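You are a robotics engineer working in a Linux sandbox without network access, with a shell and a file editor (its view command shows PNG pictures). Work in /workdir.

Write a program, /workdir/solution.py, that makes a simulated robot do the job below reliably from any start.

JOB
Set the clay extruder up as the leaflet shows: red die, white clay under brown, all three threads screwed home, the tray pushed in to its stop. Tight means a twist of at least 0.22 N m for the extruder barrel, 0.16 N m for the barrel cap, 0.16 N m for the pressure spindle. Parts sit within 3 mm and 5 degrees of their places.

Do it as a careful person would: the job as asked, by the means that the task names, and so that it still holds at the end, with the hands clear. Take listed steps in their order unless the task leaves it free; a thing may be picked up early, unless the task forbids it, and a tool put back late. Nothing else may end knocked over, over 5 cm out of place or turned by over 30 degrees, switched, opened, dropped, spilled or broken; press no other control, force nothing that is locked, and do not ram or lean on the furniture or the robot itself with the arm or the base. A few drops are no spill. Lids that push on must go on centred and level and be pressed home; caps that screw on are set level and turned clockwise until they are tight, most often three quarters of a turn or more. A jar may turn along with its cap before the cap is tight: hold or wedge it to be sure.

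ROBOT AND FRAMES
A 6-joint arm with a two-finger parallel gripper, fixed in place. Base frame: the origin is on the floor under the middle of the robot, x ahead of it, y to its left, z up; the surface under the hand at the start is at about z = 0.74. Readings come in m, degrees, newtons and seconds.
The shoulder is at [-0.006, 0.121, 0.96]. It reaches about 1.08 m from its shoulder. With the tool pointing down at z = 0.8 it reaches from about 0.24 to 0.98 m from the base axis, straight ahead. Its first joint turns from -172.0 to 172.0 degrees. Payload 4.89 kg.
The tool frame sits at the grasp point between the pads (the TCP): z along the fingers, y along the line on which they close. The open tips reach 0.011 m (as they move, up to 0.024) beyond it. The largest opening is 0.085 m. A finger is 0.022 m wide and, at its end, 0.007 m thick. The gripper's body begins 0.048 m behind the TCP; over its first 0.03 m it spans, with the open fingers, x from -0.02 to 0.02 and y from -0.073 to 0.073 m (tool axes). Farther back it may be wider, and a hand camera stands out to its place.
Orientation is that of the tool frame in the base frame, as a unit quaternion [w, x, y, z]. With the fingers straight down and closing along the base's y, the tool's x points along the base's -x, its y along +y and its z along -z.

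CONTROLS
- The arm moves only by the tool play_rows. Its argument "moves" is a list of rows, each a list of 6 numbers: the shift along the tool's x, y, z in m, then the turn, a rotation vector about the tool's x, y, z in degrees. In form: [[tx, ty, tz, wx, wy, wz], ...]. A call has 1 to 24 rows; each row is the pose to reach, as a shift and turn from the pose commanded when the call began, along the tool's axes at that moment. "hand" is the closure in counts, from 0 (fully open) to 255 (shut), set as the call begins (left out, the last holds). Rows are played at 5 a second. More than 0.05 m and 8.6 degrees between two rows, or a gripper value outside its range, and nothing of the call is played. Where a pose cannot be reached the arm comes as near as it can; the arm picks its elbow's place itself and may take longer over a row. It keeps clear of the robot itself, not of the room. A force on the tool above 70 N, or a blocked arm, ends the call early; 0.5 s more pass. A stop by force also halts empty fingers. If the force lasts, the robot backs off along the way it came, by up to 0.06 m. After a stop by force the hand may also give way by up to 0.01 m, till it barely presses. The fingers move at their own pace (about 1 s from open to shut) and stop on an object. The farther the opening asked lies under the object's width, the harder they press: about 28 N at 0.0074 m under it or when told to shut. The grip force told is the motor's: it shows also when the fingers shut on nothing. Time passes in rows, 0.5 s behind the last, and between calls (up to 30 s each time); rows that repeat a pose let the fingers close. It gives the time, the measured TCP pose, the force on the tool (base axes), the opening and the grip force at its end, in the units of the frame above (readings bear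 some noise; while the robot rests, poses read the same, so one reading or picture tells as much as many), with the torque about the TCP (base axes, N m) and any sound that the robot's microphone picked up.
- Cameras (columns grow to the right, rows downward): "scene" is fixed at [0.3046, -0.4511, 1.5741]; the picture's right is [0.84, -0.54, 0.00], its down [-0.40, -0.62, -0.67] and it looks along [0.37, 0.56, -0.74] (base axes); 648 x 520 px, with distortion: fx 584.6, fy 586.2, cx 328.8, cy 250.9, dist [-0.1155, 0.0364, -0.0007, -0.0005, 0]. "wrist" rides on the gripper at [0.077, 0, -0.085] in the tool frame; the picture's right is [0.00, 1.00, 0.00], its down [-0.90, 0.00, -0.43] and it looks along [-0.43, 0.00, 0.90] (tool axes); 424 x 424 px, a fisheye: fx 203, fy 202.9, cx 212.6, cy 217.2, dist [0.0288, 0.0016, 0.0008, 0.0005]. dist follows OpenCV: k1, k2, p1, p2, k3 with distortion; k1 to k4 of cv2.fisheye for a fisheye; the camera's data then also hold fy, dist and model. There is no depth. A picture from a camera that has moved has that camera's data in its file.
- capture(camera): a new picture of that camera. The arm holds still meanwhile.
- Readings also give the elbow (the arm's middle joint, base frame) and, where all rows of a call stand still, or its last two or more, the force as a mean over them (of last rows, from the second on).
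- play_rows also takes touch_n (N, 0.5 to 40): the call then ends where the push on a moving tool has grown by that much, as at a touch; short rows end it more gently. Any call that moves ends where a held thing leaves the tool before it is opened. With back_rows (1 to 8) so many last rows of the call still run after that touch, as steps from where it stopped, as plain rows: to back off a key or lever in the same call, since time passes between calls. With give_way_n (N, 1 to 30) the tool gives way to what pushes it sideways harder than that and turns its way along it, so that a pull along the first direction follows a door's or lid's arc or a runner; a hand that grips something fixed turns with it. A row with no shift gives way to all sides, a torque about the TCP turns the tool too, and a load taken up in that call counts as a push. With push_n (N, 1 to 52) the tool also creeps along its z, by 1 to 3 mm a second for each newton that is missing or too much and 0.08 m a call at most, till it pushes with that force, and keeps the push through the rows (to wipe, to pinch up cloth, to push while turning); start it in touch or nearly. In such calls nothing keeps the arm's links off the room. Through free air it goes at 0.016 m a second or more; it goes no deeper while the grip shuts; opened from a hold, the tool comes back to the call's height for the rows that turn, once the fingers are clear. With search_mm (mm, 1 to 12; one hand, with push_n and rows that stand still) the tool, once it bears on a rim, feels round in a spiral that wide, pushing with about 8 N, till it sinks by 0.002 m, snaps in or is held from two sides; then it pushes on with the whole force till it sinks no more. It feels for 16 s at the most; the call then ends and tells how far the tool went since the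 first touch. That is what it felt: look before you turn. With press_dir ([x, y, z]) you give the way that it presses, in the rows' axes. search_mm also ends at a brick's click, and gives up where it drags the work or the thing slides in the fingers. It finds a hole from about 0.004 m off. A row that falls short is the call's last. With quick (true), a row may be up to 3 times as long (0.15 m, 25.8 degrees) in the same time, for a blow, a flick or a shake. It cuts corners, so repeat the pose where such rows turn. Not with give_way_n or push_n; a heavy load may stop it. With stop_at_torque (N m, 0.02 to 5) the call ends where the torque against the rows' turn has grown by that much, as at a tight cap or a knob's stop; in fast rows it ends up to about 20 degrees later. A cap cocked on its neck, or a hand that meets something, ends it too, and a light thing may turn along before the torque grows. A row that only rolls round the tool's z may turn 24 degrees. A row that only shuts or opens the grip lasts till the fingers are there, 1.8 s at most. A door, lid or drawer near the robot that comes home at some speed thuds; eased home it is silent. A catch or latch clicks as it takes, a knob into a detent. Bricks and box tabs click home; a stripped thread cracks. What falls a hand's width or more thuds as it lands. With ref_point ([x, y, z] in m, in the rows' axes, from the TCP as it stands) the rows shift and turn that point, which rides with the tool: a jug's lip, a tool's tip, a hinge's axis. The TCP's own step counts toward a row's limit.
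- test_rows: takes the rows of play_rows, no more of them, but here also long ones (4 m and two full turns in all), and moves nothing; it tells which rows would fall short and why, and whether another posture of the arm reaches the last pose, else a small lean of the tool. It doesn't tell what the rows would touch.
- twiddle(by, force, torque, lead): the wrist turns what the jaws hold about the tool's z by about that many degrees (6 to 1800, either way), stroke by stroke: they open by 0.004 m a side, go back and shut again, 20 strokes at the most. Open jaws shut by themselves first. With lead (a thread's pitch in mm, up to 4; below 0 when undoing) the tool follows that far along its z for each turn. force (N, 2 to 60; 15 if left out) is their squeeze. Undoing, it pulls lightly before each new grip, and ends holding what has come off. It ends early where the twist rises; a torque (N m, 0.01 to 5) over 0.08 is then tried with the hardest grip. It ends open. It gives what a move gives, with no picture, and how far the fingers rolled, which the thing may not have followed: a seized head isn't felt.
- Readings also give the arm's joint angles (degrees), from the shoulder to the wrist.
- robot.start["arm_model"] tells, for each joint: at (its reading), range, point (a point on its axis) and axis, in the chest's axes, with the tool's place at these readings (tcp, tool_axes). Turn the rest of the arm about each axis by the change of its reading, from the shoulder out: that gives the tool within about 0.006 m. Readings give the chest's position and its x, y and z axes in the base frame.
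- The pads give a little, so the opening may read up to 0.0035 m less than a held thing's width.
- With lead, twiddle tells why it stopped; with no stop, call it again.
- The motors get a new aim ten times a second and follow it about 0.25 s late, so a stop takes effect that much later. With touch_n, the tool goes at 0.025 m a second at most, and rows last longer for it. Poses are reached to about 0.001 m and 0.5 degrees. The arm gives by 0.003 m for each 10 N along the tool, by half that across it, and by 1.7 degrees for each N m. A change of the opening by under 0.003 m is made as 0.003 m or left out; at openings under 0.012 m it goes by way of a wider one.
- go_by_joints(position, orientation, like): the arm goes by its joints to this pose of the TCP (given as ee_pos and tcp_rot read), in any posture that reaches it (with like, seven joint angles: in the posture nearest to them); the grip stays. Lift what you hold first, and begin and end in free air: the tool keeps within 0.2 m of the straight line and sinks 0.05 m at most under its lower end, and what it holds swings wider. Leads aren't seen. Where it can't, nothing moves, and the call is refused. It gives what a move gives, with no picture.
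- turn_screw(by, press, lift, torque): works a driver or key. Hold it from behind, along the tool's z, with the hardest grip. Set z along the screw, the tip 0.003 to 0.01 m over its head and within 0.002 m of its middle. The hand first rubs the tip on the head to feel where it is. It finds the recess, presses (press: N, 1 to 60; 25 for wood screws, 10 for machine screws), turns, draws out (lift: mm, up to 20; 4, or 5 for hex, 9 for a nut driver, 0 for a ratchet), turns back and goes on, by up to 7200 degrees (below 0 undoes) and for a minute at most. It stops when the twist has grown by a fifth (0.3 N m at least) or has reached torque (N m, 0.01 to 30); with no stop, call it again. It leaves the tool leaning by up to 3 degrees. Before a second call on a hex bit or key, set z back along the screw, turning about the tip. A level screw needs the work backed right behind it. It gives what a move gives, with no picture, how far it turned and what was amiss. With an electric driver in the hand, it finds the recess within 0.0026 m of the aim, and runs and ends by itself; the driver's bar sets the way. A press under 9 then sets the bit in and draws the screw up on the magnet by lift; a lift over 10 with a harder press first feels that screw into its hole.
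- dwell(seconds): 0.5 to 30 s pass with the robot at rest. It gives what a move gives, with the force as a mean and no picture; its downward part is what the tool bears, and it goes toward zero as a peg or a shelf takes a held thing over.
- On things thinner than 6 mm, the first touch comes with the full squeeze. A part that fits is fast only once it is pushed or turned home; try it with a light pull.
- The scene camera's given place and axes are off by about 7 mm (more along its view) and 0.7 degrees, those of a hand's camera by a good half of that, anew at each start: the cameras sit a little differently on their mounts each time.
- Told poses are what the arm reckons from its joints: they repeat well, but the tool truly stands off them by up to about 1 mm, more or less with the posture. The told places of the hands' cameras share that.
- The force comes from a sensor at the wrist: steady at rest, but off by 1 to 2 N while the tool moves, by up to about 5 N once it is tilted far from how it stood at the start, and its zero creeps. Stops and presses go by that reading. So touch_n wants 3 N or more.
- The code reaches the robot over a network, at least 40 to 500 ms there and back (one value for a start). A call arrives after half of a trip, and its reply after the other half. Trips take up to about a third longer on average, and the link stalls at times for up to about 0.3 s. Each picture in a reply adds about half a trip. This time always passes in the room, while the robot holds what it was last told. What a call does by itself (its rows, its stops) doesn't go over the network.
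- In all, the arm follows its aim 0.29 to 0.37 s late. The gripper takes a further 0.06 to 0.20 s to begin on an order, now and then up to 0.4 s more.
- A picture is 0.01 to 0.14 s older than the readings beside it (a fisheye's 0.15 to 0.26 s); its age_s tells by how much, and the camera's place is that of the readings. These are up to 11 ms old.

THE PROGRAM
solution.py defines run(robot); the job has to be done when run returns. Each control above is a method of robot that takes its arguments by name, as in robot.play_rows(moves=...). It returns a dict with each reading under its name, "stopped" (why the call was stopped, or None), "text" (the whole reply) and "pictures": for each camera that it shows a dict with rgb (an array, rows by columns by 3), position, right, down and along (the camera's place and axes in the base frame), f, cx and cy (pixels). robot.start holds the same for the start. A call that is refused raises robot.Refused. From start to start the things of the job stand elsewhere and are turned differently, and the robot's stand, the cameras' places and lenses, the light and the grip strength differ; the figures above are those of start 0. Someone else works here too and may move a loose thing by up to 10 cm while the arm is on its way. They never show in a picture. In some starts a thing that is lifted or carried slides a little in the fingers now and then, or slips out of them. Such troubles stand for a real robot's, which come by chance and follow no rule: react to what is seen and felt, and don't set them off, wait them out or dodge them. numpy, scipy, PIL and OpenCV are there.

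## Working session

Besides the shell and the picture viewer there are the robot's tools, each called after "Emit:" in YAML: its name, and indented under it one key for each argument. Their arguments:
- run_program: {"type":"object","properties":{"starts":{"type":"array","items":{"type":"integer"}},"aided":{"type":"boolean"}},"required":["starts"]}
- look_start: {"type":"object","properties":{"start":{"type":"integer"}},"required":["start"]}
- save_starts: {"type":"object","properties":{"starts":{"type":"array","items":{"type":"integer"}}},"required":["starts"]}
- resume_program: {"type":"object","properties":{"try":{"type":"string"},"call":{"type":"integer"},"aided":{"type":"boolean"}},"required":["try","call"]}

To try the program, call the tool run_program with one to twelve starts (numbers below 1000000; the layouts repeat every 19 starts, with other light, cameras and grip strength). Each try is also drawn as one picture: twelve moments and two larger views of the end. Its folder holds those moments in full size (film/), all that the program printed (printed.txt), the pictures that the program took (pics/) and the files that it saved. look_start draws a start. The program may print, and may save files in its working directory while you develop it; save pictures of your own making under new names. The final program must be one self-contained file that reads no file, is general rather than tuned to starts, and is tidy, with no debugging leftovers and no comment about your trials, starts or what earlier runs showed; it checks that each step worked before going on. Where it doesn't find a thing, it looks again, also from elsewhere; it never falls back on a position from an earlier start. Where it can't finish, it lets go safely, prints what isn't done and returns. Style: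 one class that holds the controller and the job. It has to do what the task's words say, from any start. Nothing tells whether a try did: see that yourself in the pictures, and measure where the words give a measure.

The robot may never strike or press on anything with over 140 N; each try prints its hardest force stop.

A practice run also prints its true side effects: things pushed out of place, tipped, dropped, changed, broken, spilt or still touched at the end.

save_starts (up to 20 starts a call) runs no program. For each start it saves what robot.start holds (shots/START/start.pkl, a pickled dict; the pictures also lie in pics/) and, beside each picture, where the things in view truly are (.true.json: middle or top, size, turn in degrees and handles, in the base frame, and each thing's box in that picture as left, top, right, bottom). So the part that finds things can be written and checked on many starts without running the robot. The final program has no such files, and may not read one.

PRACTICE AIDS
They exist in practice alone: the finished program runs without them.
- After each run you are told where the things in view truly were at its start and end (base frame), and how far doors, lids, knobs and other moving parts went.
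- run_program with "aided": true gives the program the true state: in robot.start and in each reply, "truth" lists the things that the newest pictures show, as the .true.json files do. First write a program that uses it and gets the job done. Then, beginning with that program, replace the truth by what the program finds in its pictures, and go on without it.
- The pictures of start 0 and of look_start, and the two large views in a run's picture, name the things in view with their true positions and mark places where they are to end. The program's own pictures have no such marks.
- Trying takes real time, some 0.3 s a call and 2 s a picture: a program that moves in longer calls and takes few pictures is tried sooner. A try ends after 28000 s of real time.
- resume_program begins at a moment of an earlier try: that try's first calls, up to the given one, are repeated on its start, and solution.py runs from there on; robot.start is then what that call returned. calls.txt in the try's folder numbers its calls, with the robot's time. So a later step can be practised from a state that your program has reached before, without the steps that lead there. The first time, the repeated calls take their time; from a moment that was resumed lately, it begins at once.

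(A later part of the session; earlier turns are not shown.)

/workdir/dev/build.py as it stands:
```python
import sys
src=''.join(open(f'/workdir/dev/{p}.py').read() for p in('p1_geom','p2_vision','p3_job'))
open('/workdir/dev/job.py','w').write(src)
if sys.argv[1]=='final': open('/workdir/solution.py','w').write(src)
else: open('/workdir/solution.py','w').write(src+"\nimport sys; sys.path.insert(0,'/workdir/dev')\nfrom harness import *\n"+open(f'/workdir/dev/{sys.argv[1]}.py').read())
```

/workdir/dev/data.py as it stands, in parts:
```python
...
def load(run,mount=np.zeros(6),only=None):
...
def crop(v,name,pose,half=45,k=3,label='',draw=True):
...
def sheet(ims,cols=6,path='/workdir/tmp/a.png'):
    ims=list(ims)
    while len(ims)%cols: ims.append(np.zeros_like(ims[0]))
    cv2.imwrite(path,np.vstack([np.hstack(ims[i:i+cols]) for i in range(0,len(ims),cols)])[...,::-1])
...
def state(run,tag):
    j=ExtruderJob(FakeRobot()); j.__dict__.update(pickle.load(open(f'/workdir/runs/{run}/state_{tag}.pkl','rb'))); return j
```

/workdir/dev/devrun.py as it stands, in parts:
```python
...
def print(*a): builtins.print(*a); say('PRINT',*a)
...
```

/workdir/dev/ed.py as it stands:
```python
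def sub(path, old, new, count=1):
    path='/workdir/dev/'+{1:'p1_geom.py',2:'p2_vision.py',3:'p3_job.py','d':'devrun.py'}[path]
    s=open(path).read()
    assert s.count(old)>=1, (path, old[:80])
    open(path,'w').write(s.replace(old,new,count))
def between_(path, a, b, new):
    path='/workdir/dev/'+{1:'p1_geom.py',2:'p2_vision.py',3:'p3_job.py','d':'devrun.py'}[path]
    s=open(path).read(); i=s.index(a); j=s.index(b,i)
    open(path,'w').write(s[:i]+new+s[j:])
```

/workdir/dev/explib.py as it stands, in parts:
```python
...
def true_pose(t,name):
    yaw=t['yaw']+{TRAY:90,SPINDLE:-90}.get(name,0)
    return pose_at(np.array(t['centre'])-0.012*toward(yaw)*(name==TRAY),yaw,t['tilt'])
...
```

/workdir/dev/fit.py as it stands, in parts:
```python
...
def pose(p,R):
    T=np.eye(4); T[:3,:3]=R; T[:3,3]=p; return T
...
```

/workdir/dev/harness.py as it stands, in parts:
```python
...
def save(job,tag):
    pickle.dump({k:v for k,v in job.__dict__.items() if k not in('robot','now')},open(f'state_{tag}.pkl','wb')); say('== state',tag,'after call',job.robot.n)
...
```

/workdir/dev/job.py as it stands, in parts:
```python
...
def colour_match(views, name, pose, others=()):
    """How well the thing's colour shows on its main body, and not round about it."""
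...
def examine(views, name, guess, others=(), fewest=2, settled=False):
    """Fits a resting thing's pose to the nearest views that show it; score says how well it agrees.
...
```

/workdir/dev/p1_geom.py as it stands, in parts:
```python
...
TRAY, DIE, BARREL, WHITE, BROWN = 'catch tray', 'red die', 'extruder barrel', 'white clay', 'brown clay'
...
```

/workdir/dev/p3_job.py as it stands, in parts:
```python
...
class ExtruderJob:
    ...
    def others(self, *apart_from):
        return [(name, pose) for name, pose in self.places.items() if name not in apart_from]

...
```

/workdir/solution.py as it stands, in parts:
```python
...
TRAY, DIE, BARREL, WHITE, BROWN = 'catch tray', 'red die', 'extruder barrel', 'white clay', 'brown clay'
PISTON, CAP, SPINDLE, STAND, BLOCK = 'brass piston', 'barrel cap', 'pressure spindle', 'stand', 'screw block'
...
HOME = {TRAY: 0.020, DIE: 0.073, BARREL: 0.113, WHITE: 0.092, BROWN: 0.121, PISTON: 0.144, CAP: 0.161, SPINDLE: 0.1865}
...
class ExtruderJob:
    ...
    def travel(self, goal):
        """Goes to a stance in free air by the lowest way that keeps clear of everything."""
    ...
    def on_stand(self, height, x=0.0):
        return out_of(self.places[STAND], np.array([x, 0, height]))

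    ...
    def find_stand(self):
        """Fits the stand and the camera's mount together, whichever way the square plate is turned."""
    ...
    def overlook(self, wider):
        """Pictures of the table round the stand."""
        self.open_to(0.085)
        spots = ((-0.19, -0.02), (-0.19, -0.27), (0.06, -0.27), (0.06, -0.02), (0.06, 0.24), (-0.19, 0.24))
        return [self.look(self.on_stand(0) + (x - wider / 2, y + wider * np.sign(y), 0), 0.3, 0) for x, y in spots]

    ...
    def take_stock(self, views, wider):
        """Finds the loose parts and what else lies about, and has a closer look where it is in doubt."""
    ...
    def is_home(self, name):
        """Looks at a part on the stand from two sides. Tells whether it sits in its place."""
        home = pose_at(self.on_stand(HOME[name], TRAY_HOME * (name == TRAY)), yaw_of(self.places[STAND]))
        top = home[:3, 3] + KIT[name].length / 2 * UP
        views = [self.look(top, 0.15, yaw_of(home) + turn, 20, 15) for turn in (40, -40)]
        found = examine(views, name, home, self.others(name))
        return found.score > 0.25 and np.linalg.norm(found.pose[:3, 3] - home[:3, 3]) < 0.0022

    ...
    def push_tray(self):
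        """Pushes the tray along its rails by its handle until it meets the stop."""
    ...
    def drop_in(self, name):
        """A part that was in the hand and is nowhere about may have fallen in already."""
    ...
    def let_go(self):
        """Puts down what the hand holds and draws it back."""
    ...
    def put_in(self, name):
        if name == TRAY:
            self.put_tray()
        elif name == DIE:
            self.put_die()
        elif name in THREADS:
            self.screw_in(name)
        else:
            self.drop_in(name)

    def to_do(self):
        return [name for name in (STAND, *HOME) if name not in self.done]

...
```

```bash
cd /workdir; cat dev/e5.py dev/devrun.py dev/harness.py dev/sum.py dev/ed.py dev/lg3.sh; ls dev; ls dev/resume.txt
```

```text
exec(open('/workdir/dev/devrun.py').read())
exec(open('/workdir/dev/explib.py').read())
import builtins, traceback, functools, os
def print(*a): builtins.print(*a); say('PRINT',*a)
def mm(v): return np.round(np.asarray(v)*1000,1)
def truth_err(j,name,pose):
    t=j.robot.truth.get(NAMES.get(name))
    if not t: return ''
    P=true_pose(t,name); return f'err {mm(pose[:3,3]-P[:3,3])} ang {np.degrees(np.arccos(min(1,pose[:3,2]@P[:3,2]))):.0f}'
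LAST={}
def spy_fn(name):
    f=globals()[name]
    @functools.wraps(f)
    def g(*a,**k):
        o=f(*a,**k); LAST[name]=o; return o
    globals()[name]=g
for n_ in('examine','refine','search','fit','sample'): spy_fn(n_)
def wrap(name,after=None,before=None):
    f=getattr(ExtruderJob,name,None)
    if f is None: return
    def g(j,*a,**k):
        if before: before(j,*a,**k)
        o=f(j,*a,**k)
        if after: after(j,o,*a,**k)
        return o
    setattr(ExtruderJob,name,g)
_refine=refine
def refine(*a,**k):
    o=_refine(*a,**k); LAST.setdefault('scores',[]).append(round(float(o.score),2)); return o
wrap('find',lambda j,o,name,*a,**k: say('  find',name,name in j.places,LAST['scores'],*( [mm(into(j.places[STAND],j.places[name][:3,3])),round(yaw_of(j.places[name])),round(lean(j.places[name])),truth_err(j,name,j.places[name])] if name in j.places else [])),before=lambda j,*a: LAST.update(scores=[]))
wrap('take_stock',before=lambda j,v,w: say('-- survey',w,'stand',j.places[STAND][:3,3],round(yaw_of(j.places[STAND]),2),'mount',j.mount,'support',round(LAST['fit'].support,2)))
wrap('best_grip',lambda j,o,name: say('  grip',name,mm(o.hold),*[f'{a} {float(b):.3g}' for a,b in o.__dict__.items() if a not in('hold','in_hand')]))
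wrap('measure_load',lambda j,o,*a: say('  load',j.held,mm((j.tool()@j.in_hand)[2,3]-LAST['z']),round(LAST['fit'].support,2),'at',mm(into(j.places[STAND],(j.tool()@j.in_hand)[:3,3])),truth_err(j,j.held,j.tool()@j.in_hand)),before=lambda j: LAST.update(z=(j.tool()@j.in_hand)[2,3]))
wrap('lower',lambda j,o,p,*a: say('  lowered',j.held,'off',mm((j.tool()@j.in_hand)[:3,3]-p)))
wrap('is_home',lambda j,o,name,*a: say('  onstand',name,o,mm(into(j.places[STAND],LAST['examine'].pose[:3,3])),round(LAST['examine'].score,2),truth_err(j,name,LAST['examine'].pose)))
wrap('shows_in_barrel',lambda j,o,name: say('  inbarrel',name,o,np.percentile(LAST['sample'][:,1],70).round(2),np.median(LAST['sample'][:,2]).round(2)))
_examine=examine
def examine(*a,**k):
    o=_examine(*a,**k)
    if len(a)==5 and a[4]==1: say('  still',round(o.score,2))
    return o
wrap('put_in',before=lambda j,name: (say('=====',name),save(j,name.split()[0]+name.split()[1][:3])))
wrap('take',before=lambda j,name: say('-- take',name))
wrap('set_down',before=lambda j,u: say('-- set down',j.held,u))
def run(robot):
    r=Spy(robot)
    try:
        if os.path.exists('/workdir/dev/resume.txt'): exec(open('/workdir/dev/resume.txt').read(),globals(),dict(r=r))
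        else: ExtruderJob(r).run()
    except Exception: say(traceback.format_exc()); raise
"""dev-only: logs calls, saves views and state"""
import pickle, numpy as np, time, cv2
np.set_printoptions(precision=4,suppress=True,linewidth=220)
LOG=open('log.txt','a',buffering=1)
def say(*a): print(*a,file=LOG)
class Spy:
    def __init__(s,r): s.r=r; s.start=r.start; s.Refused=r.Refused; s.n=0; s.truth={}; s.last=r.start; s.note(r.start)
    def note(s,o):
        for t in o.get('truth') or []: s.truth[t['name']]=t
    def __getattr__(s,name):
        f=getattr(s.r,name)
        def g(**k):
            o=f(**k); s.n+=1; s.note(o)
            if name=='capture':
                pickle.dump(dict(read={a:b for a,b in s.last.items() if a not in('pictures','truth')},truth=o.get('truth'),cam=k['camera'],pic={a:b for a,b in o['pictures'][k['camera']].items() if a!='rgb'},png=cv2.imencode('.png',np.asarray(o['pictures'][k['camera']]['rgb'],np.uint8))[1]),open(f'pics/{s.n:03d}.pkl','wb'))
                say(s.n,'capture'); return o
            if name=='test_rows': say(s.n,name,o['text']); return o
            s.last=o
            std=('time','ee_pos','tcp_rot','wrist_force','torque:','grip_width','finger_force','joint angles','elbow','joints allow','chest')
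            extra=[l for l in o['text'].split('\n') if not l.startswith(std)]
            say(s.n,name[:4],len(k.get('moves',[])),{a:(round(b,3) if isinstance(b,float) else b) for a,b in k.items() if a!='moves'} or '','t',o['time'],o['ee_pos'],'j6',o['joint angles'][6],'F',o['wrist_force'],o['torque'],'w',o['grip_width'],o['finger_force'],*extra)
            return o
        return g
def save(job,tag):
    pickle.dump({k:v for k,v in job.__dict__.items() if k not in('robot','now')},open(f'state_{tag}.pkl','wb')); say('== state',tag,'after call',job.robot.n)
def restore(cls,robot,path):
    job=cls.__new__(cls); job.__dict__.update(pickle.load(open(path,'rb'))); job.robot=robot; job.now=robot.start; job.aim=job.tool(); return job
"""one compact block per run: troubles, odd values"""
import sys,re,glob
for d in sys.argv[1:]:
    L=open(d+'/log.txt').read().split('\n'); out=[]
    for l in L:
        if l.startswith(('PRINT','Traceback','  File')) or re.match(r'\w*Error',l): out.append(l[:170])
        elif 'search_mm' in l: out.append('  search '+re.sub(r'; the commanded.*','',l[l.find('the tool went'):])[30:130])
        elif l.startswith('  load') and 'err' in l:
            e=[float(x) for x in re.search(r'err \[([^]]*)\]',l)[1].split()]
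            if max(map(abs,e))>2.2 or abs(float(re.search(r' (-?[\d.]+) [\d.]+ at',l)[1]))>2.5 or int(l.split()[-1])>3: out.append(l)
        elif l.startswith('  find') and ('False' in l or ('err' in l and max(abs(float(x)) for x in re.search(r'err \[([^]]*)\]',l)[1].split())>4)): out.append(l[:170])
        elif l.startswith('  onstand') and ('False' in l): out.append(l)
        elif l.startswith('  inbarrel') and 'False' in l: out.append(l)
        elif l.startswith('  still') and float(l.split()[1])<0.3: out.append(l)
        elif re.search(r'stopped in row \d+: (?!the force on the tool changed|it sank)',l) and 'touch_n' not in l: out.append(l[:60]+' ... '+l[l.find('stopped'):][:100])
    takes=[l[8:].split()[-1] for l in L if l.startswith('-- take')]
    rolled=[re.search(r'rolled: ([-\d.]+)',l)[1][:-2] for l in L if 'rolled' in l]
    print('##',d,'takes',len(takes),'grips',sum(l.startswith('  grip') for l in L),'rolled',*rolled); print('\n'.join(out))
def sub(path, old, new, count=1):
    path='/workdir/dev/'+{1:'p1_geom.py',2:'p2_vision.py',3:'p3_job.py','d':'devrun.py'}[path]
    s=open(path).read()
    assert s.count(old)>=1, (path, old[:80])
    open(path,'w').write(s.replace(old,new,count))
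def between_(path, a, b, new):
    path='/workdir/dev/'+{1:'p1_geom.py',2:'p2_vision.py',3:'p3_job.py','d':'devrun.py'}[path]
    s=open(path).read(); i=s.index(a); j=s.index(b,i)
    open(path,'w').write(s[:i]+new+s[j:])
#!/bin/bash
# shortest log: only job-level lines
for d in "$@"; do echo "## $d"; grep -E '^(PRINT|Traceback|[A-Za-z]*Error|  File|-- |  (grip|onstand|inbarrel|lowered))|search_mm|twid' $d/log.txt | sed -E 's/^[0-9]+ twid.*(fingers rolled.*)/  twid \1/; s/^[0-9]+ play.*(the tool went.*)/  search \1/; s/; the commanded pose is now the measured one//; s/stopped: the twist at the wrist rose to the torque asked for/TIGHT/' | cut -c1-${W:-200}; done
__pycache__
base.py
build.py
data.py
devrun.py
e1.py
e2.py
e3.py
e4.py
e5.py
ed.py
explib.py
fit.py
harness.py
job.py
lg.sh
lg2.sh
lg3.sh
p1_geom.py
p2_vision.py
p3_job.py
p3_job_v1.py
sum.py
t1.py
t10.py
t11.py
t12.py
t13.py
t14.py
t15.py
t16.py
t17.py
t18.py
t19.py
t2.py
t20.py
t21.py
t22.py
t23.py
t24.py
t25.py
t26.py
t27.py
t28.py
t29.py
t3.py
t30.py
t4.py
t5.py
t6.py
t7.py
t8.py
t9.pyls: cannot access 'dev/resume.txt': No such file or directory
```

```bash
cd /workdir; grep -h "onstand" runs/02*/log.txt; grep -h "PRINT" runs/02*/log.txt | sort | uniq -c; cat dev/explib.py | head -40
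```

```text
  onstand red die True [-0.4  0.4 72.1] 0.72 err [-0.7  0.4 -0.6] ang 0
  onstand catch tray True [-22.6   1.   19.4] 0.59 err [ 0.1  1.  -0.4] ang 0
  onstand red die True [-0.9 -0.3 73.4] 0.72 err [-0.6 -0.4 -0.3] ang 0
  onstand catch tray True [-23.4  -1.3  20.3] 0.48 err [-0.1 -1.3 -0.3] ang 0
  onstand red die True [-0.2  0.5 72.8] 0.57 err [-0.3  1.4 -0.6] ang 0
  onstand catch tray False [-21.6  -1.2  18.6] 0.52 err [ 1.3 -1.2 -4.8] ang 6
  onstand red die True [-0.3  0.2 72.5] 0.7 err [-0.3  0.4 -1.1] ang 0
  onstand catch tray True [-22.9  -0.4  20.2] 0.62 err [ 0.1  0.8 -0.4] ang 0
  onstand red die True [ 0.2  0.2 72.3] 0.58 err [ 1.4  0.1 -0.5] ang 0
  onstand red die True [ 0.2  0.5 72.6] 0.77 err [-0.5 -0.7 -1. ] ang 0
  onstand catch tray True [-22.4   0.2  18.9] 0.63 err [-0.1 -0.1 -1.8] ang 0
  onstand red die True [ 0.1 -0.1 72.3] 0.71 err [-1.1  0.4 -0.6] ang 0
  onstand catch tray True [-22.9   0.3  19.9] 0.65 err [-0.1 -0.1 -0.1] ang 0
  onstand red die True [-0.3  0.1 72.8] 0.78 err [0.2 0.6 0.4] ang 0
  onstand catch tray True [-23.1  -1.4  20.4] 0.46 err [ 0.4 -1.5  0.9] ang 0
  onstand red die True [-0.5  0.2 72.7] 0.66 err [ 0.  -0.2 -0.4] ang 0
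  onstand catch tray True [-23.3   0.5  20.3] 0.72 err [-0.7 -0.1  0.2] ang 0
  onstand red die True [ 0.1  0.5 72.5] 0.6 err [-0.2  0.4 -1. ] ang 0
  onstand catch tray True [-22.7  -0.5  19.8] 0.64 err [ 0.1  0.5 -0.6] ang 0
  onstand red die True [ 0.3  0.3 72.2] 0.59 err [ 1.4  0.2 -0.6] ang 0
  onstand catch tray True [-22.5  -0.5  19.1] 0.64 err [ 1.6  0.4 -0.7] ang 0
  onstand red die True [-0.1 -0.4 73. ] 0.76 err [-0.1 -0.5  0. ] ang 0
  onstand catch tray True [-23.1   0.8  19.9] 0.7 err [-0.1 -0.5 -0. ] ang 0
  onstand red die True [-0.   0.5 72.9] 0.77 err [-0.7  0.2  0.2] ang 0
  onstand catch tray True [-22.6   0.2  19.6] 0.63 err [ 0.7  0.9 -0.1] ang 0
  onstand red die True [-0.4  0.  73. ] 0.65 err [ 0.1 -0.3  0.5] ang 0
  onstand catch tray True [-22.7   0.   19.2] 0.69 err [ 0.8 -0.2 -0.3] ang 0
  onstand red die True [ 0.2  0.2 72.8] 0.72 err [ 1.  -0.1 -0.3] ang 0
  onstand catch tray True [-22.7   0.2  19.1] 0.64 err [ 1.2 -0.1 -1.1] ang 0
  onstand red die True [ 0.6  0.6 72.5] 0.76 err [ 0.3  1.2 -1.6] ang 180
  onstand catch tray True [-23.1   0.4  20.2] 0.69 err [-0.3  1.  -0.8] ang 0
  onstand red die True [ 0.4  0.2 72.7] 0.75 err [ 0.6  0.8 -1.1] ang 0
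  onstand catch tray True [-22.9   0.2  19.9] 0.61 err [ 0.3  0.8 -1. ] ang 0
      1 PRINT Not done: extruder barrel, white clay, brown clay, brass piston, barrel cap, pressure spindle
      1 PRINT Not done: stand, catch tray, red die, extruder barrel, white clay, brown clay, brass piston, barrel cap, pressure spindle
      1 PRINT The extruder is set up. False
     15 PRINT The extruder is set up. True
      5 PRINT Trouble with the catch tray: the catch tray is not in sight
      5 PRINT Trouble with the catch tray: the catch tray slipped out of the fingers
      7 PRINT Trouble with the extruder barrel: no room to put the extruder barrel down
      1 PRINT Trouble with the extruder barrel: the extruder barrel slipped out of the fingers
      4 PRINT Trouble with the pressure spindle: the pressure spindle is not in sight
      1 PRINT Trouble with the pressure spindle: the pressure spindle slipped out of the fingers
      1 PRINT Trouble with the red die: the red die slipped out of the fingers
      6 PRINT Trouble with the stand: the stand does not show clearly
      3 PRINT Trouble with the stand: the stand is not in sight
NAMES={TRAY:'catch tray',DIE:'star die',BARREL:'extruder barrel',WHITE:'white clay roll',BROWN:'brown clay roll',PISTON:'brass piston',CAP:'barrel cap',SPINDLE:'pressure spindle',BLOCK:'screw block'}
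def true_pose(t,name):
    yaw=t['yaw']+{TRAY:90,SPINDLE:-90}.get(name,0)
    return pose_at(np.array(t['centre'])-0.012*toward(yaw)*(name==TRAY),yaw,t['tilt'])
def tr(j,name):
    t=j.robot.truth.get(NAMES[name])
    if t: say('   truth',name,t['centre'],t['yaw'],t['tilt'],{a:b for a,b in t.items() if a not in('name','centre','size','yaw','tilt','foot_top_z','box')})
def st(*a): return np.array(a,float)
def measure(j,name,yaw=0,free=(.004,.004,.0005,1e-3,1e-3,1e-3),lead=20,d=0.16):
    j.travel(j.viewpoint(j.places[name][:3,3],d,yaw,0,lead)); v=j.capture()
    o=fit_pose([v],KIT[name].solids,j.places[name],free); j.places[name]=o.pose; say('  measured',name,o.pose[:3,3],o.x[3:],round(o.support,2)); tr(j,name); return v
def inhand(j):
    v=j.capture(); T=j.tool()
    o=fit_pose([v],KIT[j.held].solids,T@j.in_hand,[.003,.001,.003,.5,5,.5],T[:3,:3]); say('  in hand',j.held,o.x[:3]*1000,o.x[3:],round(o.support,2),'prior',(T@j.in_hand)[:3,3]); tr(j,j.held); return np.linalg.inv(T)@o.pose
def take(j,name,point,yaw,tilt,width,extra=0.02,lift=0.04,squeeze=0.015):
    s=np.r_[point,yaw,tilt]; z=tool_at(s)[:3,2]; s=shifted(s,-z*tip_reach(width))
    j.open_to(width+extra); j.travel(shifted(s,-z*0.05)); j.capture(); j.move(s,touch_n=6)
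    j.open_to(width-squeeze); j.held=name; j.in_hand=np.linalg.inv(j.tool())@j.places.pop(name); say('in_hand',j.in_hand[:3,3]); j.in_hand[1,3]=0
    j.move(shifted(j.stance(),lift*UP),step=0.015); inhand(j)
def top(j,name,yaw=0,**k):
    p=KIT[name]; take(j,name,j.places[name][:3,3]+UP*(p.length/2-p.depth),yaw,0,p.width,**k)
def over(j,point,yaw=0):
    a=j.in_hand[:3,2]; tilt=np.degrees(np.arctan2(-a[0],-a[2]))
    s=st(0,0,0,yaw,tilt); bottom=out_of(tool_at(s)@j.in_hand,-UP*KIT[j.held].length/2)
    return shifted(s,point-bottom)
def bottom(j): 
    b=out_of(j.tool()@j.in_hand,-UP*KIT[j.held].length/2); say('   bottom rel stand',into(j.places[STAND],b)*1000)
```

```bash
cd /workdir/dev; python3 - <<'E'
from ed import *
between_(3,"    def to_do(self):","def run(robot):",'''    def finish(self):
        """Sees that the tray has stayed at its stop, and takes the hand away."""
        if not self.is_home(TRAY):
            self.push_tray()
        self.travel(np.r_[self.on_stand(0.3, -0.2), 0, 0])

    def to_do(self):
        return [name for name in (STAND, *HOME, FINISH) if name not in self.done]

    def advance(self, failures):
        """Does the next step; after a failure it first frees the hand and looks round again."""
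        name = self.to_do()[0]
        if failures:
            self.let_go()
        if failures and name not in (STAND, FINISH):
            wider = 0.06 * ((failures - 1) % 3)
            self.take_stock(self.overlook(wider), wider)
        if name == STAND:
            return self.find_stand()
        self.put_in(name)
        self.done.append(name)

    def run(self):
        failures = 0
        while self.to_do() and failures < 6:
            try:
                self.advance(failures)
                failures = 0
            except (RuntimeError, self.robot.Refused) as trouble:
                print(f'Trouble with the {self.to_do()[0]}: {trouble}')
                failures += 1
        if self.to_do():
            with suppress(RuntimeError, self.robot.Refused):
                self.let_go()
            print('Not done:', ', '.join(self.to_do()))
        else:
            print('The extruder is set up.')


''')
sub(3,'''        else:
            self.drop_in(name)
''','''        elif name in HOME:
            self.drop_in(name)
        else:
            self.finish()
''')
sub(1,"KIT = {","FINISH = 'last check'\nKIT = {")
sub('d',"save(j,name.split()[0]+name.split()[1][:3])","save(j,name.split()[0]+name.split()[1][:3])")
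E
cd ..; python3 dev/build.py e5; python3 -c "import ast;ast.parse(open('solution.py').read())"
```

```text
(no output)
```

Emit:
run_program:
  starts: [37,38,39,40,41,42]
  aided: true

```text
start 37: the program ran to its end; ended at 740 s after 223 calls; force stops 0; side effects: none; picture: runs/023_start37/film.png
truly, at the start (base frame, m): star die middle [0.729, 0.105, 0.762], turned -74.0 degrees; white clay roll middle [0.866, 0.056, 0.754], turned -87.0 degrees; brown clay roll middle [0.677, -0.359, 0.754], turned 64.0 degrees; brass piston middle [0.612, -0.125, 0.748], turned -156.0 degrees; catch tray middle [0.663, 0.273, 0.755], turned 70.0 degrees; extruder barrel middle [0.852, 0.261, 0.762], turned 18.0 degrees; barrel cap middle [0.768, -0.332, 0.75], turned 17.0 degrees; pressure spindle middle [0.752, -0.178, 0.761], turned 77.0 degrees
truly, at the end (base frame, m): catch tray middle [0.704, -0.025, 0.76], turned -90.0 degrees; extruder barrel middle [0.715, -0.025, 0.853], turned -133.0 degrees; barrel cap middle [0.715, -0.025, 0.901], turned 157.0 degrees; pressure spindle middle [0.715, -0.025, 0.927], turned 167.0 degrees; square die middle [0.667, 0.087, 0.762], turned -74.0 degrees; die board middle [0.729, 0.105, 0.749], turned -74.0 degrees; coil die middle [0.79, 0.123, 0.762], turned -74.0 degrees
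The extruder is set up.

start 38: the program ran to its end; ended at 803 s after 244 calls; force stops 0; side effects: none; picture: runs/023_start38/film.png
truly, at the start (base frame, m): star die middle [0.632, 0.142, 0.762], turned -84.0 degrees; white clay roll middle [0.775, 0.05, 0.754], turned 10.0 degrees; brown clay roll middle [0.818, 0.125, 0.754], turned 77.0 degrees; brass piston middle [0.844, -0.252, 0.748], turned 148.0 degrees; catch tray middle [0.637, 0.318, 0.755], turned -160.0 degrees; extruder barrel middle [0.849, 0.313, 0.762], turned -156.0 degrees; barrel cap middle [0.613, -0.156, 0.75], turned 177.0 degrees; pressure spindle middle [0.694, -0.11, 0.761], turned 1.0 degrees
truly, at the end (base frame, m): catch tray middle [0.654, 0.025, 0.76], turned -90.0 degrees; extruder barrel middle [0.665, 0.025, 0.853], turned 172.0 degrees; barrel cap middle [0.665, 0.025, 0.901], turned -53.0 degrees; pressure spindle middle [0.665, 0.025, 0.927], turned 118.0 degrees; square die middle [0.568, 0.135, 0.762], turned -84.0 degrees; die board middle [0.632, 0.142, 0.749], turned -84.0 degrees; coil die middle [0.695, 0.149, 0.762], turned -84.0 degrees
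Trouble with the pressure spindle: the pressure spindle slipped out of the fingers
The extruder is set up.

start 39: the program ran to its end; ended at 761 s after 211 calls; force stops 0; side effects: none; picture: runs/023_start39/film.png
truly, at the start (base frame, m): star die middle [0.649, 0.202, 0.762], turned -98.0 degrees; white clay roll middle [0.687, 0.082, 0.754], turned 163.0 degrees; brown clay roll middle [0.392, -0.023, 0.754], turned -178.0 degrees; brass piston middle [0.501, -0.217, 0.748], turned -30.0 degrees; catch tray middle [0.417, 0.263, 0.755], turned 152.0 degrees; extruder barrel middle [0.747, 0.322, 0.762], turned 153.0 degrees; barrel cap middle [0.6, -0.11, 0.75], turned -7.0 degrees; pressure spindle middle [0.655, 0.068, 0.755], turned -126.0 degrees; square die middle [0.586, 0.21, 0.762], turned -98.0 degrees; die board middle [0.649, 0.202, 0.749], turned -98.0 degrees; coil die middle [0.713, 0.193, 0.762], turned -98.0 degrees
truly, at the end (base frame, m): catch tray middle [0.554, 0.025, 0.76], turned -90.0 degrees; extruder barrel middle [0.565, 0.025, 0.853], turned 9.0 degrees; barrel cap middle [0.565, 0.025, 0.901], turned 125.0 degrees; pressure spindle middle [0.565, 0.025, 0.927], turned -5.0 degrees; square die middle [0.586, 0.21, 0.762], turned -98.0 degrees; die board middle [0.649, 0.202, 0.749], turned -98.0 degrees
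The extruder is set up.

start 40: the program ran to its end; ended at 713 s after 226 calls; force stops 0; side effects: none; picture: runs/023_start40/film.png
truly, at the start (base frame, m): star die middle [0.787, 0.106, 0.762], turned -88.0 degrees; white clay roll middle [0.796, -0.11, 0.754], turned -137.0 degrees; brown clay roll middle [0.517, -0.091, 0.754], turned -82.0 degrees; brass piston middle [0.815, 0.028, 0.748], turned 39.0 degrees; catch tray middle [0.599, 0.167, 0.755], turned -74.0 degrees; extruder barrel middle [0.946, 0.236, 0.762], turned 94.0 degrees; barrel cap middle [0.881, -0.005, 0.75], turned 9.0 degrees; pressure spindle middle [0.561, 0.019, 0.761], turned 166.0 degrees; roof beam middle [0.682, 0.377, 0.759], turned 0.0 degrees; roof beam middle [0.682, 0.415, 0.759], turned 0.0 degrees; ribbed drying board middle [0.682, 0.415, 0.747], turned -90.0 degrees; roof beam middle [0.682, 0.453, 0.759], turned 0.0 degrees; square die middle [0.723, 0.104, 0.762], turned -88.0 degrees; flat roof middle [0.805, 0.415, 0.75], turned -90.0 degrees; die board middle [0.787, 0.106, 0.749], turned -88.0 degrees; coil die middle [0.851, 0.108, 0.762], turned -88.0 degrees
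truly, at the end (base frame, m): catch tray middle [0.704, -0.025, 0.76], turned -90.0 degrees; extruder barrel middle [0.715, -0.025, 0.853], turned 28.0 degrees; barrel cap middle [0.715, -0.025, 0.901], turned 122.0 degrees; pressure spindle middle [0.715, -0.025, 0.927], turned -69.0 degrees; square die middle [0.723, 0.104, 0.762], turned -88.0 degrees; die board middle [0.787, 0.106, 0.749], turned -88.0 degrees
The extruder is set up.

start 41: the program ran to its end; ended at 867 s after 252 calls; force stops 0; side effects: none; picture: runs/023_start41/film.png
truly, at the start (base frame, m): star die middle [0.778, 0.187, 0.762], turned -100.0 degrees; white clay roll middle [0.809, 0.087, 0.754], turned -47.0 degrees; brown clay roll middle [0.704, -0.165, 0.754], turned -170.0 degrees; brass piston middle [0.674, -0.214, 0.748], turned -137.0 degrees; catch tray middle [0.552, 0.15, 0.755], turned 63.0 degrees; extruder barrel middle [0.816, 0.002, 0.762], turned -147.0 degrees; barrel cap middle [0.555, -0.037, 0.75], turned -14.0 degrees; pressure spindle middle [0.775, -0.335, 0.761], turned 87.0 degrees; square die middle [0.715, 0.198, 0.762], turned -100.0 degrees; die board middle [0.778, 0.187, 0.749], turned -100.0 degrees; coil die middle [0.841, 0.175, 0.762], turned -100.0 degrees
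truly, at the end (base frame, m): catch tray middle [0.704, -0.026, 0.76], turned -90.0 degrees; extruder barrel middle [0.715, -0.025, 0.853], turned 106.0 degrees; barrel cap middle [0.715, -0.025, 0.901], turned 111.0 degrees; pressure spindle middle [0.715, -0.025, 0.927], turned 108.0 degrees; square die middle [0.715, 0.198, 0.762], turned -100.0 degrees; die board middle [0.778, 0.187, 0.749], turned -100.0 degrees
The extruder is set up.

start 42: the program ran to its end; ended at 958 s after 289 calls; force stops 0; side effects: none; picture: runs/023_start42/film.png
truly, at the start (base frame, m): star die middle [0.773, 0.24, 0.762], turned -94.0 degrees; white clay roll middle [0.784, 0.147, 0.754], turned 118.0 degrees; brown clay roll middle [0.82, -0.016, 0.754], turned -130.0 degrees; brass piston middle [0.446, -0.014, 0.748], turned -41.0 degrees; catch tray middle [0.499, 0.083, 0.755], turned 14.0 degrees; extruder barrel middle [0.735, 0.372, 0.762], turned -124.0 degrees; barrel cap middle [0.695, -0.201, 0.75], turned -130.0 degrees; pressure spindle middle [0.65, -0.053, 0.761], turned 38.0 degrees
truly, at the end (base frame, m): catch tray middle [0.654, 0.075, 0.76], turned -90.0 degrees; extruder barrel middle [0.665, 0.075, 0.853], turned -116.0 degrees; barrel cap middle [0.665, 0.075, 0.901], turned 10.0 degrees; pressure spindle middle [0.665, 0.075, 0.927], turned -176.0 degrees; square die middle [0.709, 0.245, 0.762], turned -94.0 degrees
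Trouble with the extruder barrel: the extruder barrel slipped out of the fingers
Trouble with the extruder barrel: the extruder barrel is not in sight
Trouble with the extruder barrel: the extruder barrel does not keep its place
The extruder is set up.
```

```bash
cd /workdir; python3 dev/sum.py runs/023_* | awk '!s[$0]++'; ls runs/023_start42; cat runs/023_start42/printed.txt
```

```text
## runs/023_start37 takes 11 grips 11 rolled 838 816 920 900 79
PRINT The extruder is set up.
## runs/023_start38 takes 11 grips 13 rolled 812 812 920 900 79
  load pressure spindle 0.0 0.18 at [ 144.9 -170.5   92.1] err [2.5 6.8 0.2] ang 8
205 play 5  t 561.6 [0.8083, -0.1518, 0.8672] j6 -6.4 F [-0. ... stopped in row 5: the held thing left the tool; the commanded pose is now the measured one
PRINT Trouble with the pressure spindle: the pressure spindle slipped out of the fingers
## runs/023_start39 takes 10 grips 10 rolled 839 824 920 900 80
## runs/023_start40 takes 11 grips 12 rolled 814 789 920 900 82
## runs/023_start41 takes 13 grips 13 rolled 812 812 920 900 80
## runs/023_start42 takes 13 grips 15 rolled 839 812 920 900 79
94 play 20  t 221.9 [0.542, 0.1954, 0.8987] j6 -55.2 F [-0.3 ... stopped in row 8: the held thing left the tool; the commanded pose is now the measured one
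PRINT Trouble with the extruder barrel: the extruder barrel slipped out of the fingers
  find extruder barrel False [0.15, 0.28, 0.3]
  find extruder barrel False [0.0, 0.3, 0.29]
PRINT Trouble with the extruder barrel: the extruder barrel is not in sight
  find extruder barrel False [0.12, 0.0, 0.25, 0.24]
  find extruder barrel False [0.12, 0.0, 0.25, 0.2]
  find extruder barrel False [0.12, 0.0, 0.24, 0.2]
  find extruder barrel False [0.14, 0.0, 0.23, 0.25]
PRINT Trouble with the extruder barrel: the extruder barrel does not keep its place
  search touch: [-0.0023, -0.0007, -0.0276] stopped in row 4: it sank and bears again, or is held from two si
  load pressure spindle 0.0 0.18 at [ 142.6 -170.2   41.2] err [-2.4  1.3 -0.8] ang 3
calls.txt
film
film.png
log.txt
pics
printed.txt
solution.py
state_barrelcap.pkl
state_brasspis.pkl
state_browncla.pkl
state_catchtra.pkl
state_extruderbar.pkl
state_lastche.pkl
state_pressurespi.pkl
state_reddie.pkl
state_whitecla.pkl
Trouble with the extruder barrel: the extruder barrel slipped out of the fingers
Trouble with the extruder barrel: the extruder barrel is not in sight
Trouble with the extruder barrel: the extruder barrel does not keep its place
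The extruder is set up.
```

View /workdir/runs/023_start42/film.png

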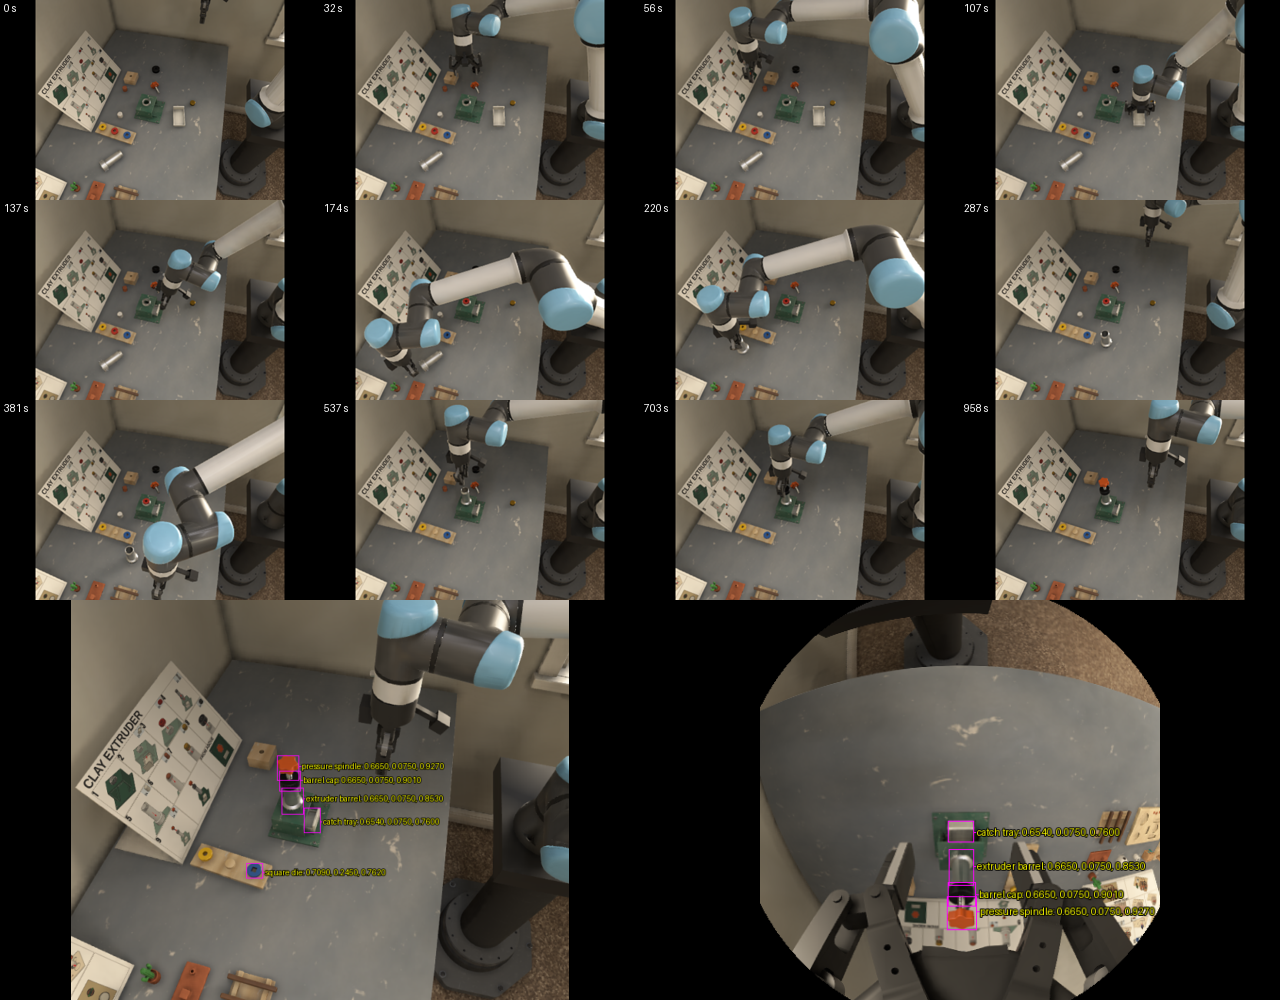

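```bash
cd /workdir; grep -n "" runs/023_start42/log.txt | sed -n '/slipped/,/lowered extruder/p' | grep -v "play" | cut -c1-200 | head -90; cat dev/data.py
```

```text
131:PRINT Trouble with the extruder barrel: the extruder barrel slipped out of the fingers
136:99 capture
138:101 capture
140:103 capture
142:105 capture
144:107 capture
146:109 capture
147:-- survey 0.0 stand [0.6649 0.0754 0.7399] 0.04 mount [-0.0013 -0.0062  0.0035 -0.1808  0.256   0.2075] support 0.67
148:  find screw block True [0.7] [ 145.  -170.2   18. ] 0 0 err [-0.   0.3 -0.1] ang 0
149:  find white clay True [0.53] [118.4  72.1  14.5] 0 0 err [-0.7  0.5  0.4] ang 0
150:  find brown clay True [0.8] [154.5 -91.   14.5] 0 0 err [-0.6  0.4  0.4] ang 0
151:  find brass piston True [0.66] [-219.5  -89.3    8.5] 0 0 err [-0.5 -0.   0.4] ang 0
152:  find barrel cap True [0.57] [  29.6 -276.3   10. ] 0 0 err [-0.3  0.1 -0.1] ang 0
153:  find pressure spindle True [0.41, 0.0, 0.0, 0.41, 0.31] [ -14.5 -127.8   21. ] -53 90 err [ 0.5  0.5 -0.1] ang 1
154:  find extruder barrel False [0.15, 0.28, 0.3]
156:111 capture
158:113 capture
159:  find extruder barrel False [0.0, 0.3, 0.29]
160:===== extruder barrel
161:== state extruderbar after call 113
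162:-- take extruder barrel
163:PRINT Trouble with the extruder barrel: the extruder barrel is not in sight
168:118 capture
170:120 capture
172:122 capture
174:124 capture
176:126 capture
178:128 capture
179:-- survey 0.06 stand [0.6649 0.0754 0.7399] 0.04 mount [-0.0013 -0.0062  0.0035 -0.1808  0.256   0.2075] support 0.27
180:  find screw block True [0.78] [ 144.8 -170.1   18. ] 0 0 err [-0.1  0.3 -0.1] ang 0
181:  find white clay True [0.48, 0.48, 0.27] [118.3  71.7  14.5] 0 0 err [-0.9  0.2  0.4] ang 0
182:  find brown clay True [0.8] [154.2 -91.4  14.5] 0 0 err [-0.9  0.   0.4] ang 0
183:  find brass piston True [0.67] [-220.1  -89.5    8.5] 0 0 err [-1.2 -0.3  0.4] ang 0
184:  find barrel cap True [0.62] [  29.3 -276.3   10. ] 0 0 err [-0.6  0.1 -0.1] ang 0
185:  find pressure spindle True [0.45, 0.02, 0.01, 0.45, 0.41] [ -13.9 -127.8   21. ] -54 90 err [ 1.1  0.6 -0.1] ang 2
186:  find extruder barrel True [0.14, 0.59, 0.32] [-48.8 176.1  50. ] 0 0 err [-0.  -0.6 -0.1] ang 0
187:===== extruder barrel
188:== state extruderbar after call 128
189:-- take extruder barrel
190:  grip extruder barrel [36.  5.] yaw 15 tilt 0 opening 0.058 upright 1 ready 1 cost 0.072
193:131 capture
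195:133 capture
196:  find extruder barrel False [0.12, 0.0, 0.25, 0.24]
197:  grip extruder barrel [36.  5.] yaw 15 tilt 0 opening 0.058 upright 1 ready 1 cost 0.072
200:136 capture
202:138 capture
203:  find extruder barrel False [0.12, 0.0, 0.25, 0.2]
204:  grip extruder barrel [36.  5.] yaw 15 tilt 0 opening 0.058 upright 1 ready 1 cost 0.072
207:141 capture
209:143 capture
210:  find extruder barrel False [0.12, 0.0, 0.24, 0.2]
211:  grip extruder barrel [36.  5.] yaw 15 tilt 0 opening 0.058 upright 1 ready 1 cost 0.072
214:146 capture
216:148 capture
217:  find extruder barrel False [0.14, 0.0, 0.23, 0.25]
218:PRINT Trouble with the extruder barrel: the extruder barrel does not keep its place
223:153 capture
225:155 capture
227:157 capture
229:159 capture
231:161 capture
233:163 capture
234:-- survey 0.12 stand [0.6649 0.0754 0.7399] 0.04 mount [-0.0013 -0.0062  0.0035 -0.1808  0.256   0.2075] support 0.26
235:  find screw block True [0.82] [ 145.  -170.1   18. ] 0 0 err [ 0.1  0.3 -0.1] ang 0
236:  find white clay True [0.45, 0.45, 0.0] [118.4  72.   14.5] 0 0 err [-0.7  0.4  0.4] ang 0
237:  find brown clay True [0.74] [154.5 -91.3  14.5] 0 0 err [-0.5  0.2  0.4] ang 0
238:  find brass piston True [0.68] [-218.2  -88.     8.5] 0 0 err [0.8 1.2 0.4] ang 0
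239:  find barrel cap True [0.63] [  29.6 -276.1   10. ] 0 0 err [-0.4  0.3 -0.1] ang 0
240:  find pressure spindle True [0.46, 0.04, 0.05, 0.46, 0.4] [ -14.9 -128.    21. ] -51 90 err [ 0.1  0.3 -0.1] ang 1
241:  find extruder barrel True [0.15, 0.0, 0.57, 0.32] [ -9.6 260.4  50. ] 0 0 err [ 0.1 -0.2 -0.1] ang 0
242:===== extruder barrel
243:== state extruderbar after call 163
244:-- take extruder barrel
245:  grip extruder barrel [36.  5.] yaw 30 tilt 0 opening 0.058 upright 1 ready 1 cost 0.0286
248:166 capture
250:168 capture
251:  find extruder barrel True [0.4, 0.0, 0.4, 0.23] [ -9.9 260.5  50. ] 0 0 err [-0.1 -0.1 -0.1] ang 0
252:  still 0.57
258:174 capture
259:  load extruder barrel 0.0 0.36 at [ -0.1  -0.6 148. ] err [-0.2 -0.2 -0.1] ang 0
261:  lowered extruder barrel off [0.3 0.2 0. ]
import pickle,sys,glob,time; sys.path.insert(0,'/workdir/dev')
from job import *
np.set_printoptions(precision=3,suppress=True,linewidth=200)
exec(open('/workdir/dev/explib.py').read())
def load(run,mount=np.zeros(6),only=None):
    V=[];T={}
    for f in sorted(glob.glob(f'/workdir/runs/{run}/pics/*.pkl')):
        if only and int(f[-7:-4]) not in only: continue
        d=pickle.load(open(f,'rb')); p=dict(d['pic'],rgb=cv2.imdecode(d['png'],1)); r=d['read']
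        tool=pose_at(r['ee_pos']); tool[:3,:3]=Rotation.from_quat(np.roll(r['tcp_rot'],-1)).as_matrix()
        v=make_view(p,tool,r['grip_width'],mount); v.raw=p['rgb']; v.n=int(f[-7:-4]); V.append(v)
        for t in d['truth'] or []: T[t['name']]=t
    return V,T
def calib(V,c):
    def place(x):
        for v in V: v.pose=v.told@nudge(x[4:])
        return pose_at(c+x[:3],x[3])
    return fit(V[1:9],KIT[STAND].solids,place,[.01,.01,.002,5]+[.004]*3+[.4]*3,spans=(8,6,5,4,3,3,2,2,1.5,1.5),gap=0.0025)
def calibrated(s):
    import os
    V,T=load(f'016_start{s}'); f=f'/workdir/tmp/cal{s}.pkl'
    if not os.path.exists(f):
        c=np.array(open(f'/workdir/runs/016_start{s}/log.txt').read().split('guess [')[1].split(']')[0].split(),float)
        o=calib(V,c); o.c=c; pickle.dump(o,open(f,'wb'))
    o=pickle.load(open(f,'rb'))
    for v in V: v.pose=v.told@nudge(o.x[4:])
    return V,T,o
def crop(v,name,pose,half=45,k=3,label='',draw=True):
    c=np.round(project(v,pose[:3,3])).astype(int)
    im=cv2.copyMakeBorder(v.raw,200,200,200,200,cv2.BORDER_CONSTANT); c=np.clip(c,-100,520)
    im=cv2.resize(im[c[1]-half+200:c[1]+half+200,c[0]-half+200:c[0]+half+200],None,fx=k,fy=k,interpolation=cv2.INTER_CUBIC)
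    if draw:
        for p in edge_marks(v,KIT[name].solids,pose,0.002).pixels:
            q=np.round((p-c+half+.5)*k-.5).astype(int)
            if (q>=0).all() and (q<im.shape[0]).all(): im[q[1],q[0]]=(0,255,255)
    cv2.putText(im,label,(2,12),0,.4,(255,255,0),1); return im
def sheet(ims,cols=6,path='/workdir/tmp/a.png'):
    ims=list(ims)
    while len(ims)%cols: ims.append(np.zeros_like(ims[0]))
    cv2.imwrite(path,np.vstack([np.hstack(ims[i:i+cols]) for i in range(0,len(ims),cols)])[...,::-1])
def nearest(V,p): return min((v for v in V if shows(v,p[None,:3,3])[0]),key=lambda v:np.linalg.norm(v.pose[:3,3]-p[:3,3]),default=V[0])
class FakeRobot:
    start=pickle.load(open('/workdir/shots/0/start.pkl','rb')); Refused=KeyError
def state(run,tag):
    j=ExtruderJob(FakeRobot()); j.__dict__.update(pickle.load(open(f'/workdir/runs/{run}/state_{tag}.pkl','rb'))); return j
```

```bash
cd /workdir; export OMP_NUM_THREADS=1; cat > dev/t31.py <<'E'
from data import *
j=state('023_start42','extruderbar')
ims=[]
for ns in ([99,101,103,105,107,109],[111,113],[131,133],[136,138],[166,168]):
    V,T=load('023_start42',j.mount,ns)
    for n in ns:
        _,t=load('023_start42',j.mount,[n]); t=t.get('extruder barrel')
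        if t: print(n,t['centre'],t['tilt'],t['yaw'])
    P=true_pose(T['extruder barrel'],BARREL)
    o=examine(V,BARREL,P,j.others(BARREL)); print(ns,'score at truth',round(o.score,2),(o.pose[:3,3]-P[:3,3])*1000, colour_match(V,BARREL,P))
    Vs=sorted(V,key=lambda v:np.linalg.norm(v.pose[:3,3]-P[:3,3]))[:2]
    ims+=[crop(v,BARREL,P,70,2,str(v.n),False) for v in Vs]
sheet(ims,5)
E
python3 dev/t31.py
```

```text
99 [0.616, 0.252, 0.79] 0 168.0
101 [0.616, 0.252, 0.79] 0 168.0
103 [0.616, 0.252, 0.79] 0 168.0
105 [0.616, 0.252, 0.79] 0 168.0
107 [0.616, 0.252, 0.79] 0 168.0
109 [0.616, 0.252, 0.79] 0 168.0
[99, 101, 103, 105, 107, 109] score at truth 0.59 [-0.428 -0.811 -0.664] 0.8934423430275852
111 [0.616, 0.252, 0.79] 0 168.0
113 [0.616, 0.252, 0.79] 0 168.0
[111, 113] score at truth 0.0 [0. 0. 0.] 0.0
131 [0.655, 0.336, 0.79] 0 167.0
133 [0.655, 0.336, 0.79] 0 167.0
[131, 133] score at truth 0.0 [0. 0. 0.] 0.8716168122727802
136 [0.655, 0.336, 0.79] 0 167.0
138 [0.655, 0.336, 0.79] 0 167.0
[136, 138] score at truth 0.0 [0. 0. 0.] 0.8753159492232021
166 [0.655, 0.336, 0.79] 0 167.0
168 [0.655, 0.336, 0.79] 0 167.0
[166, 168] score at truth 0.41 [-0.151 -0.09  -0.321] 0.5595965055476363
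```

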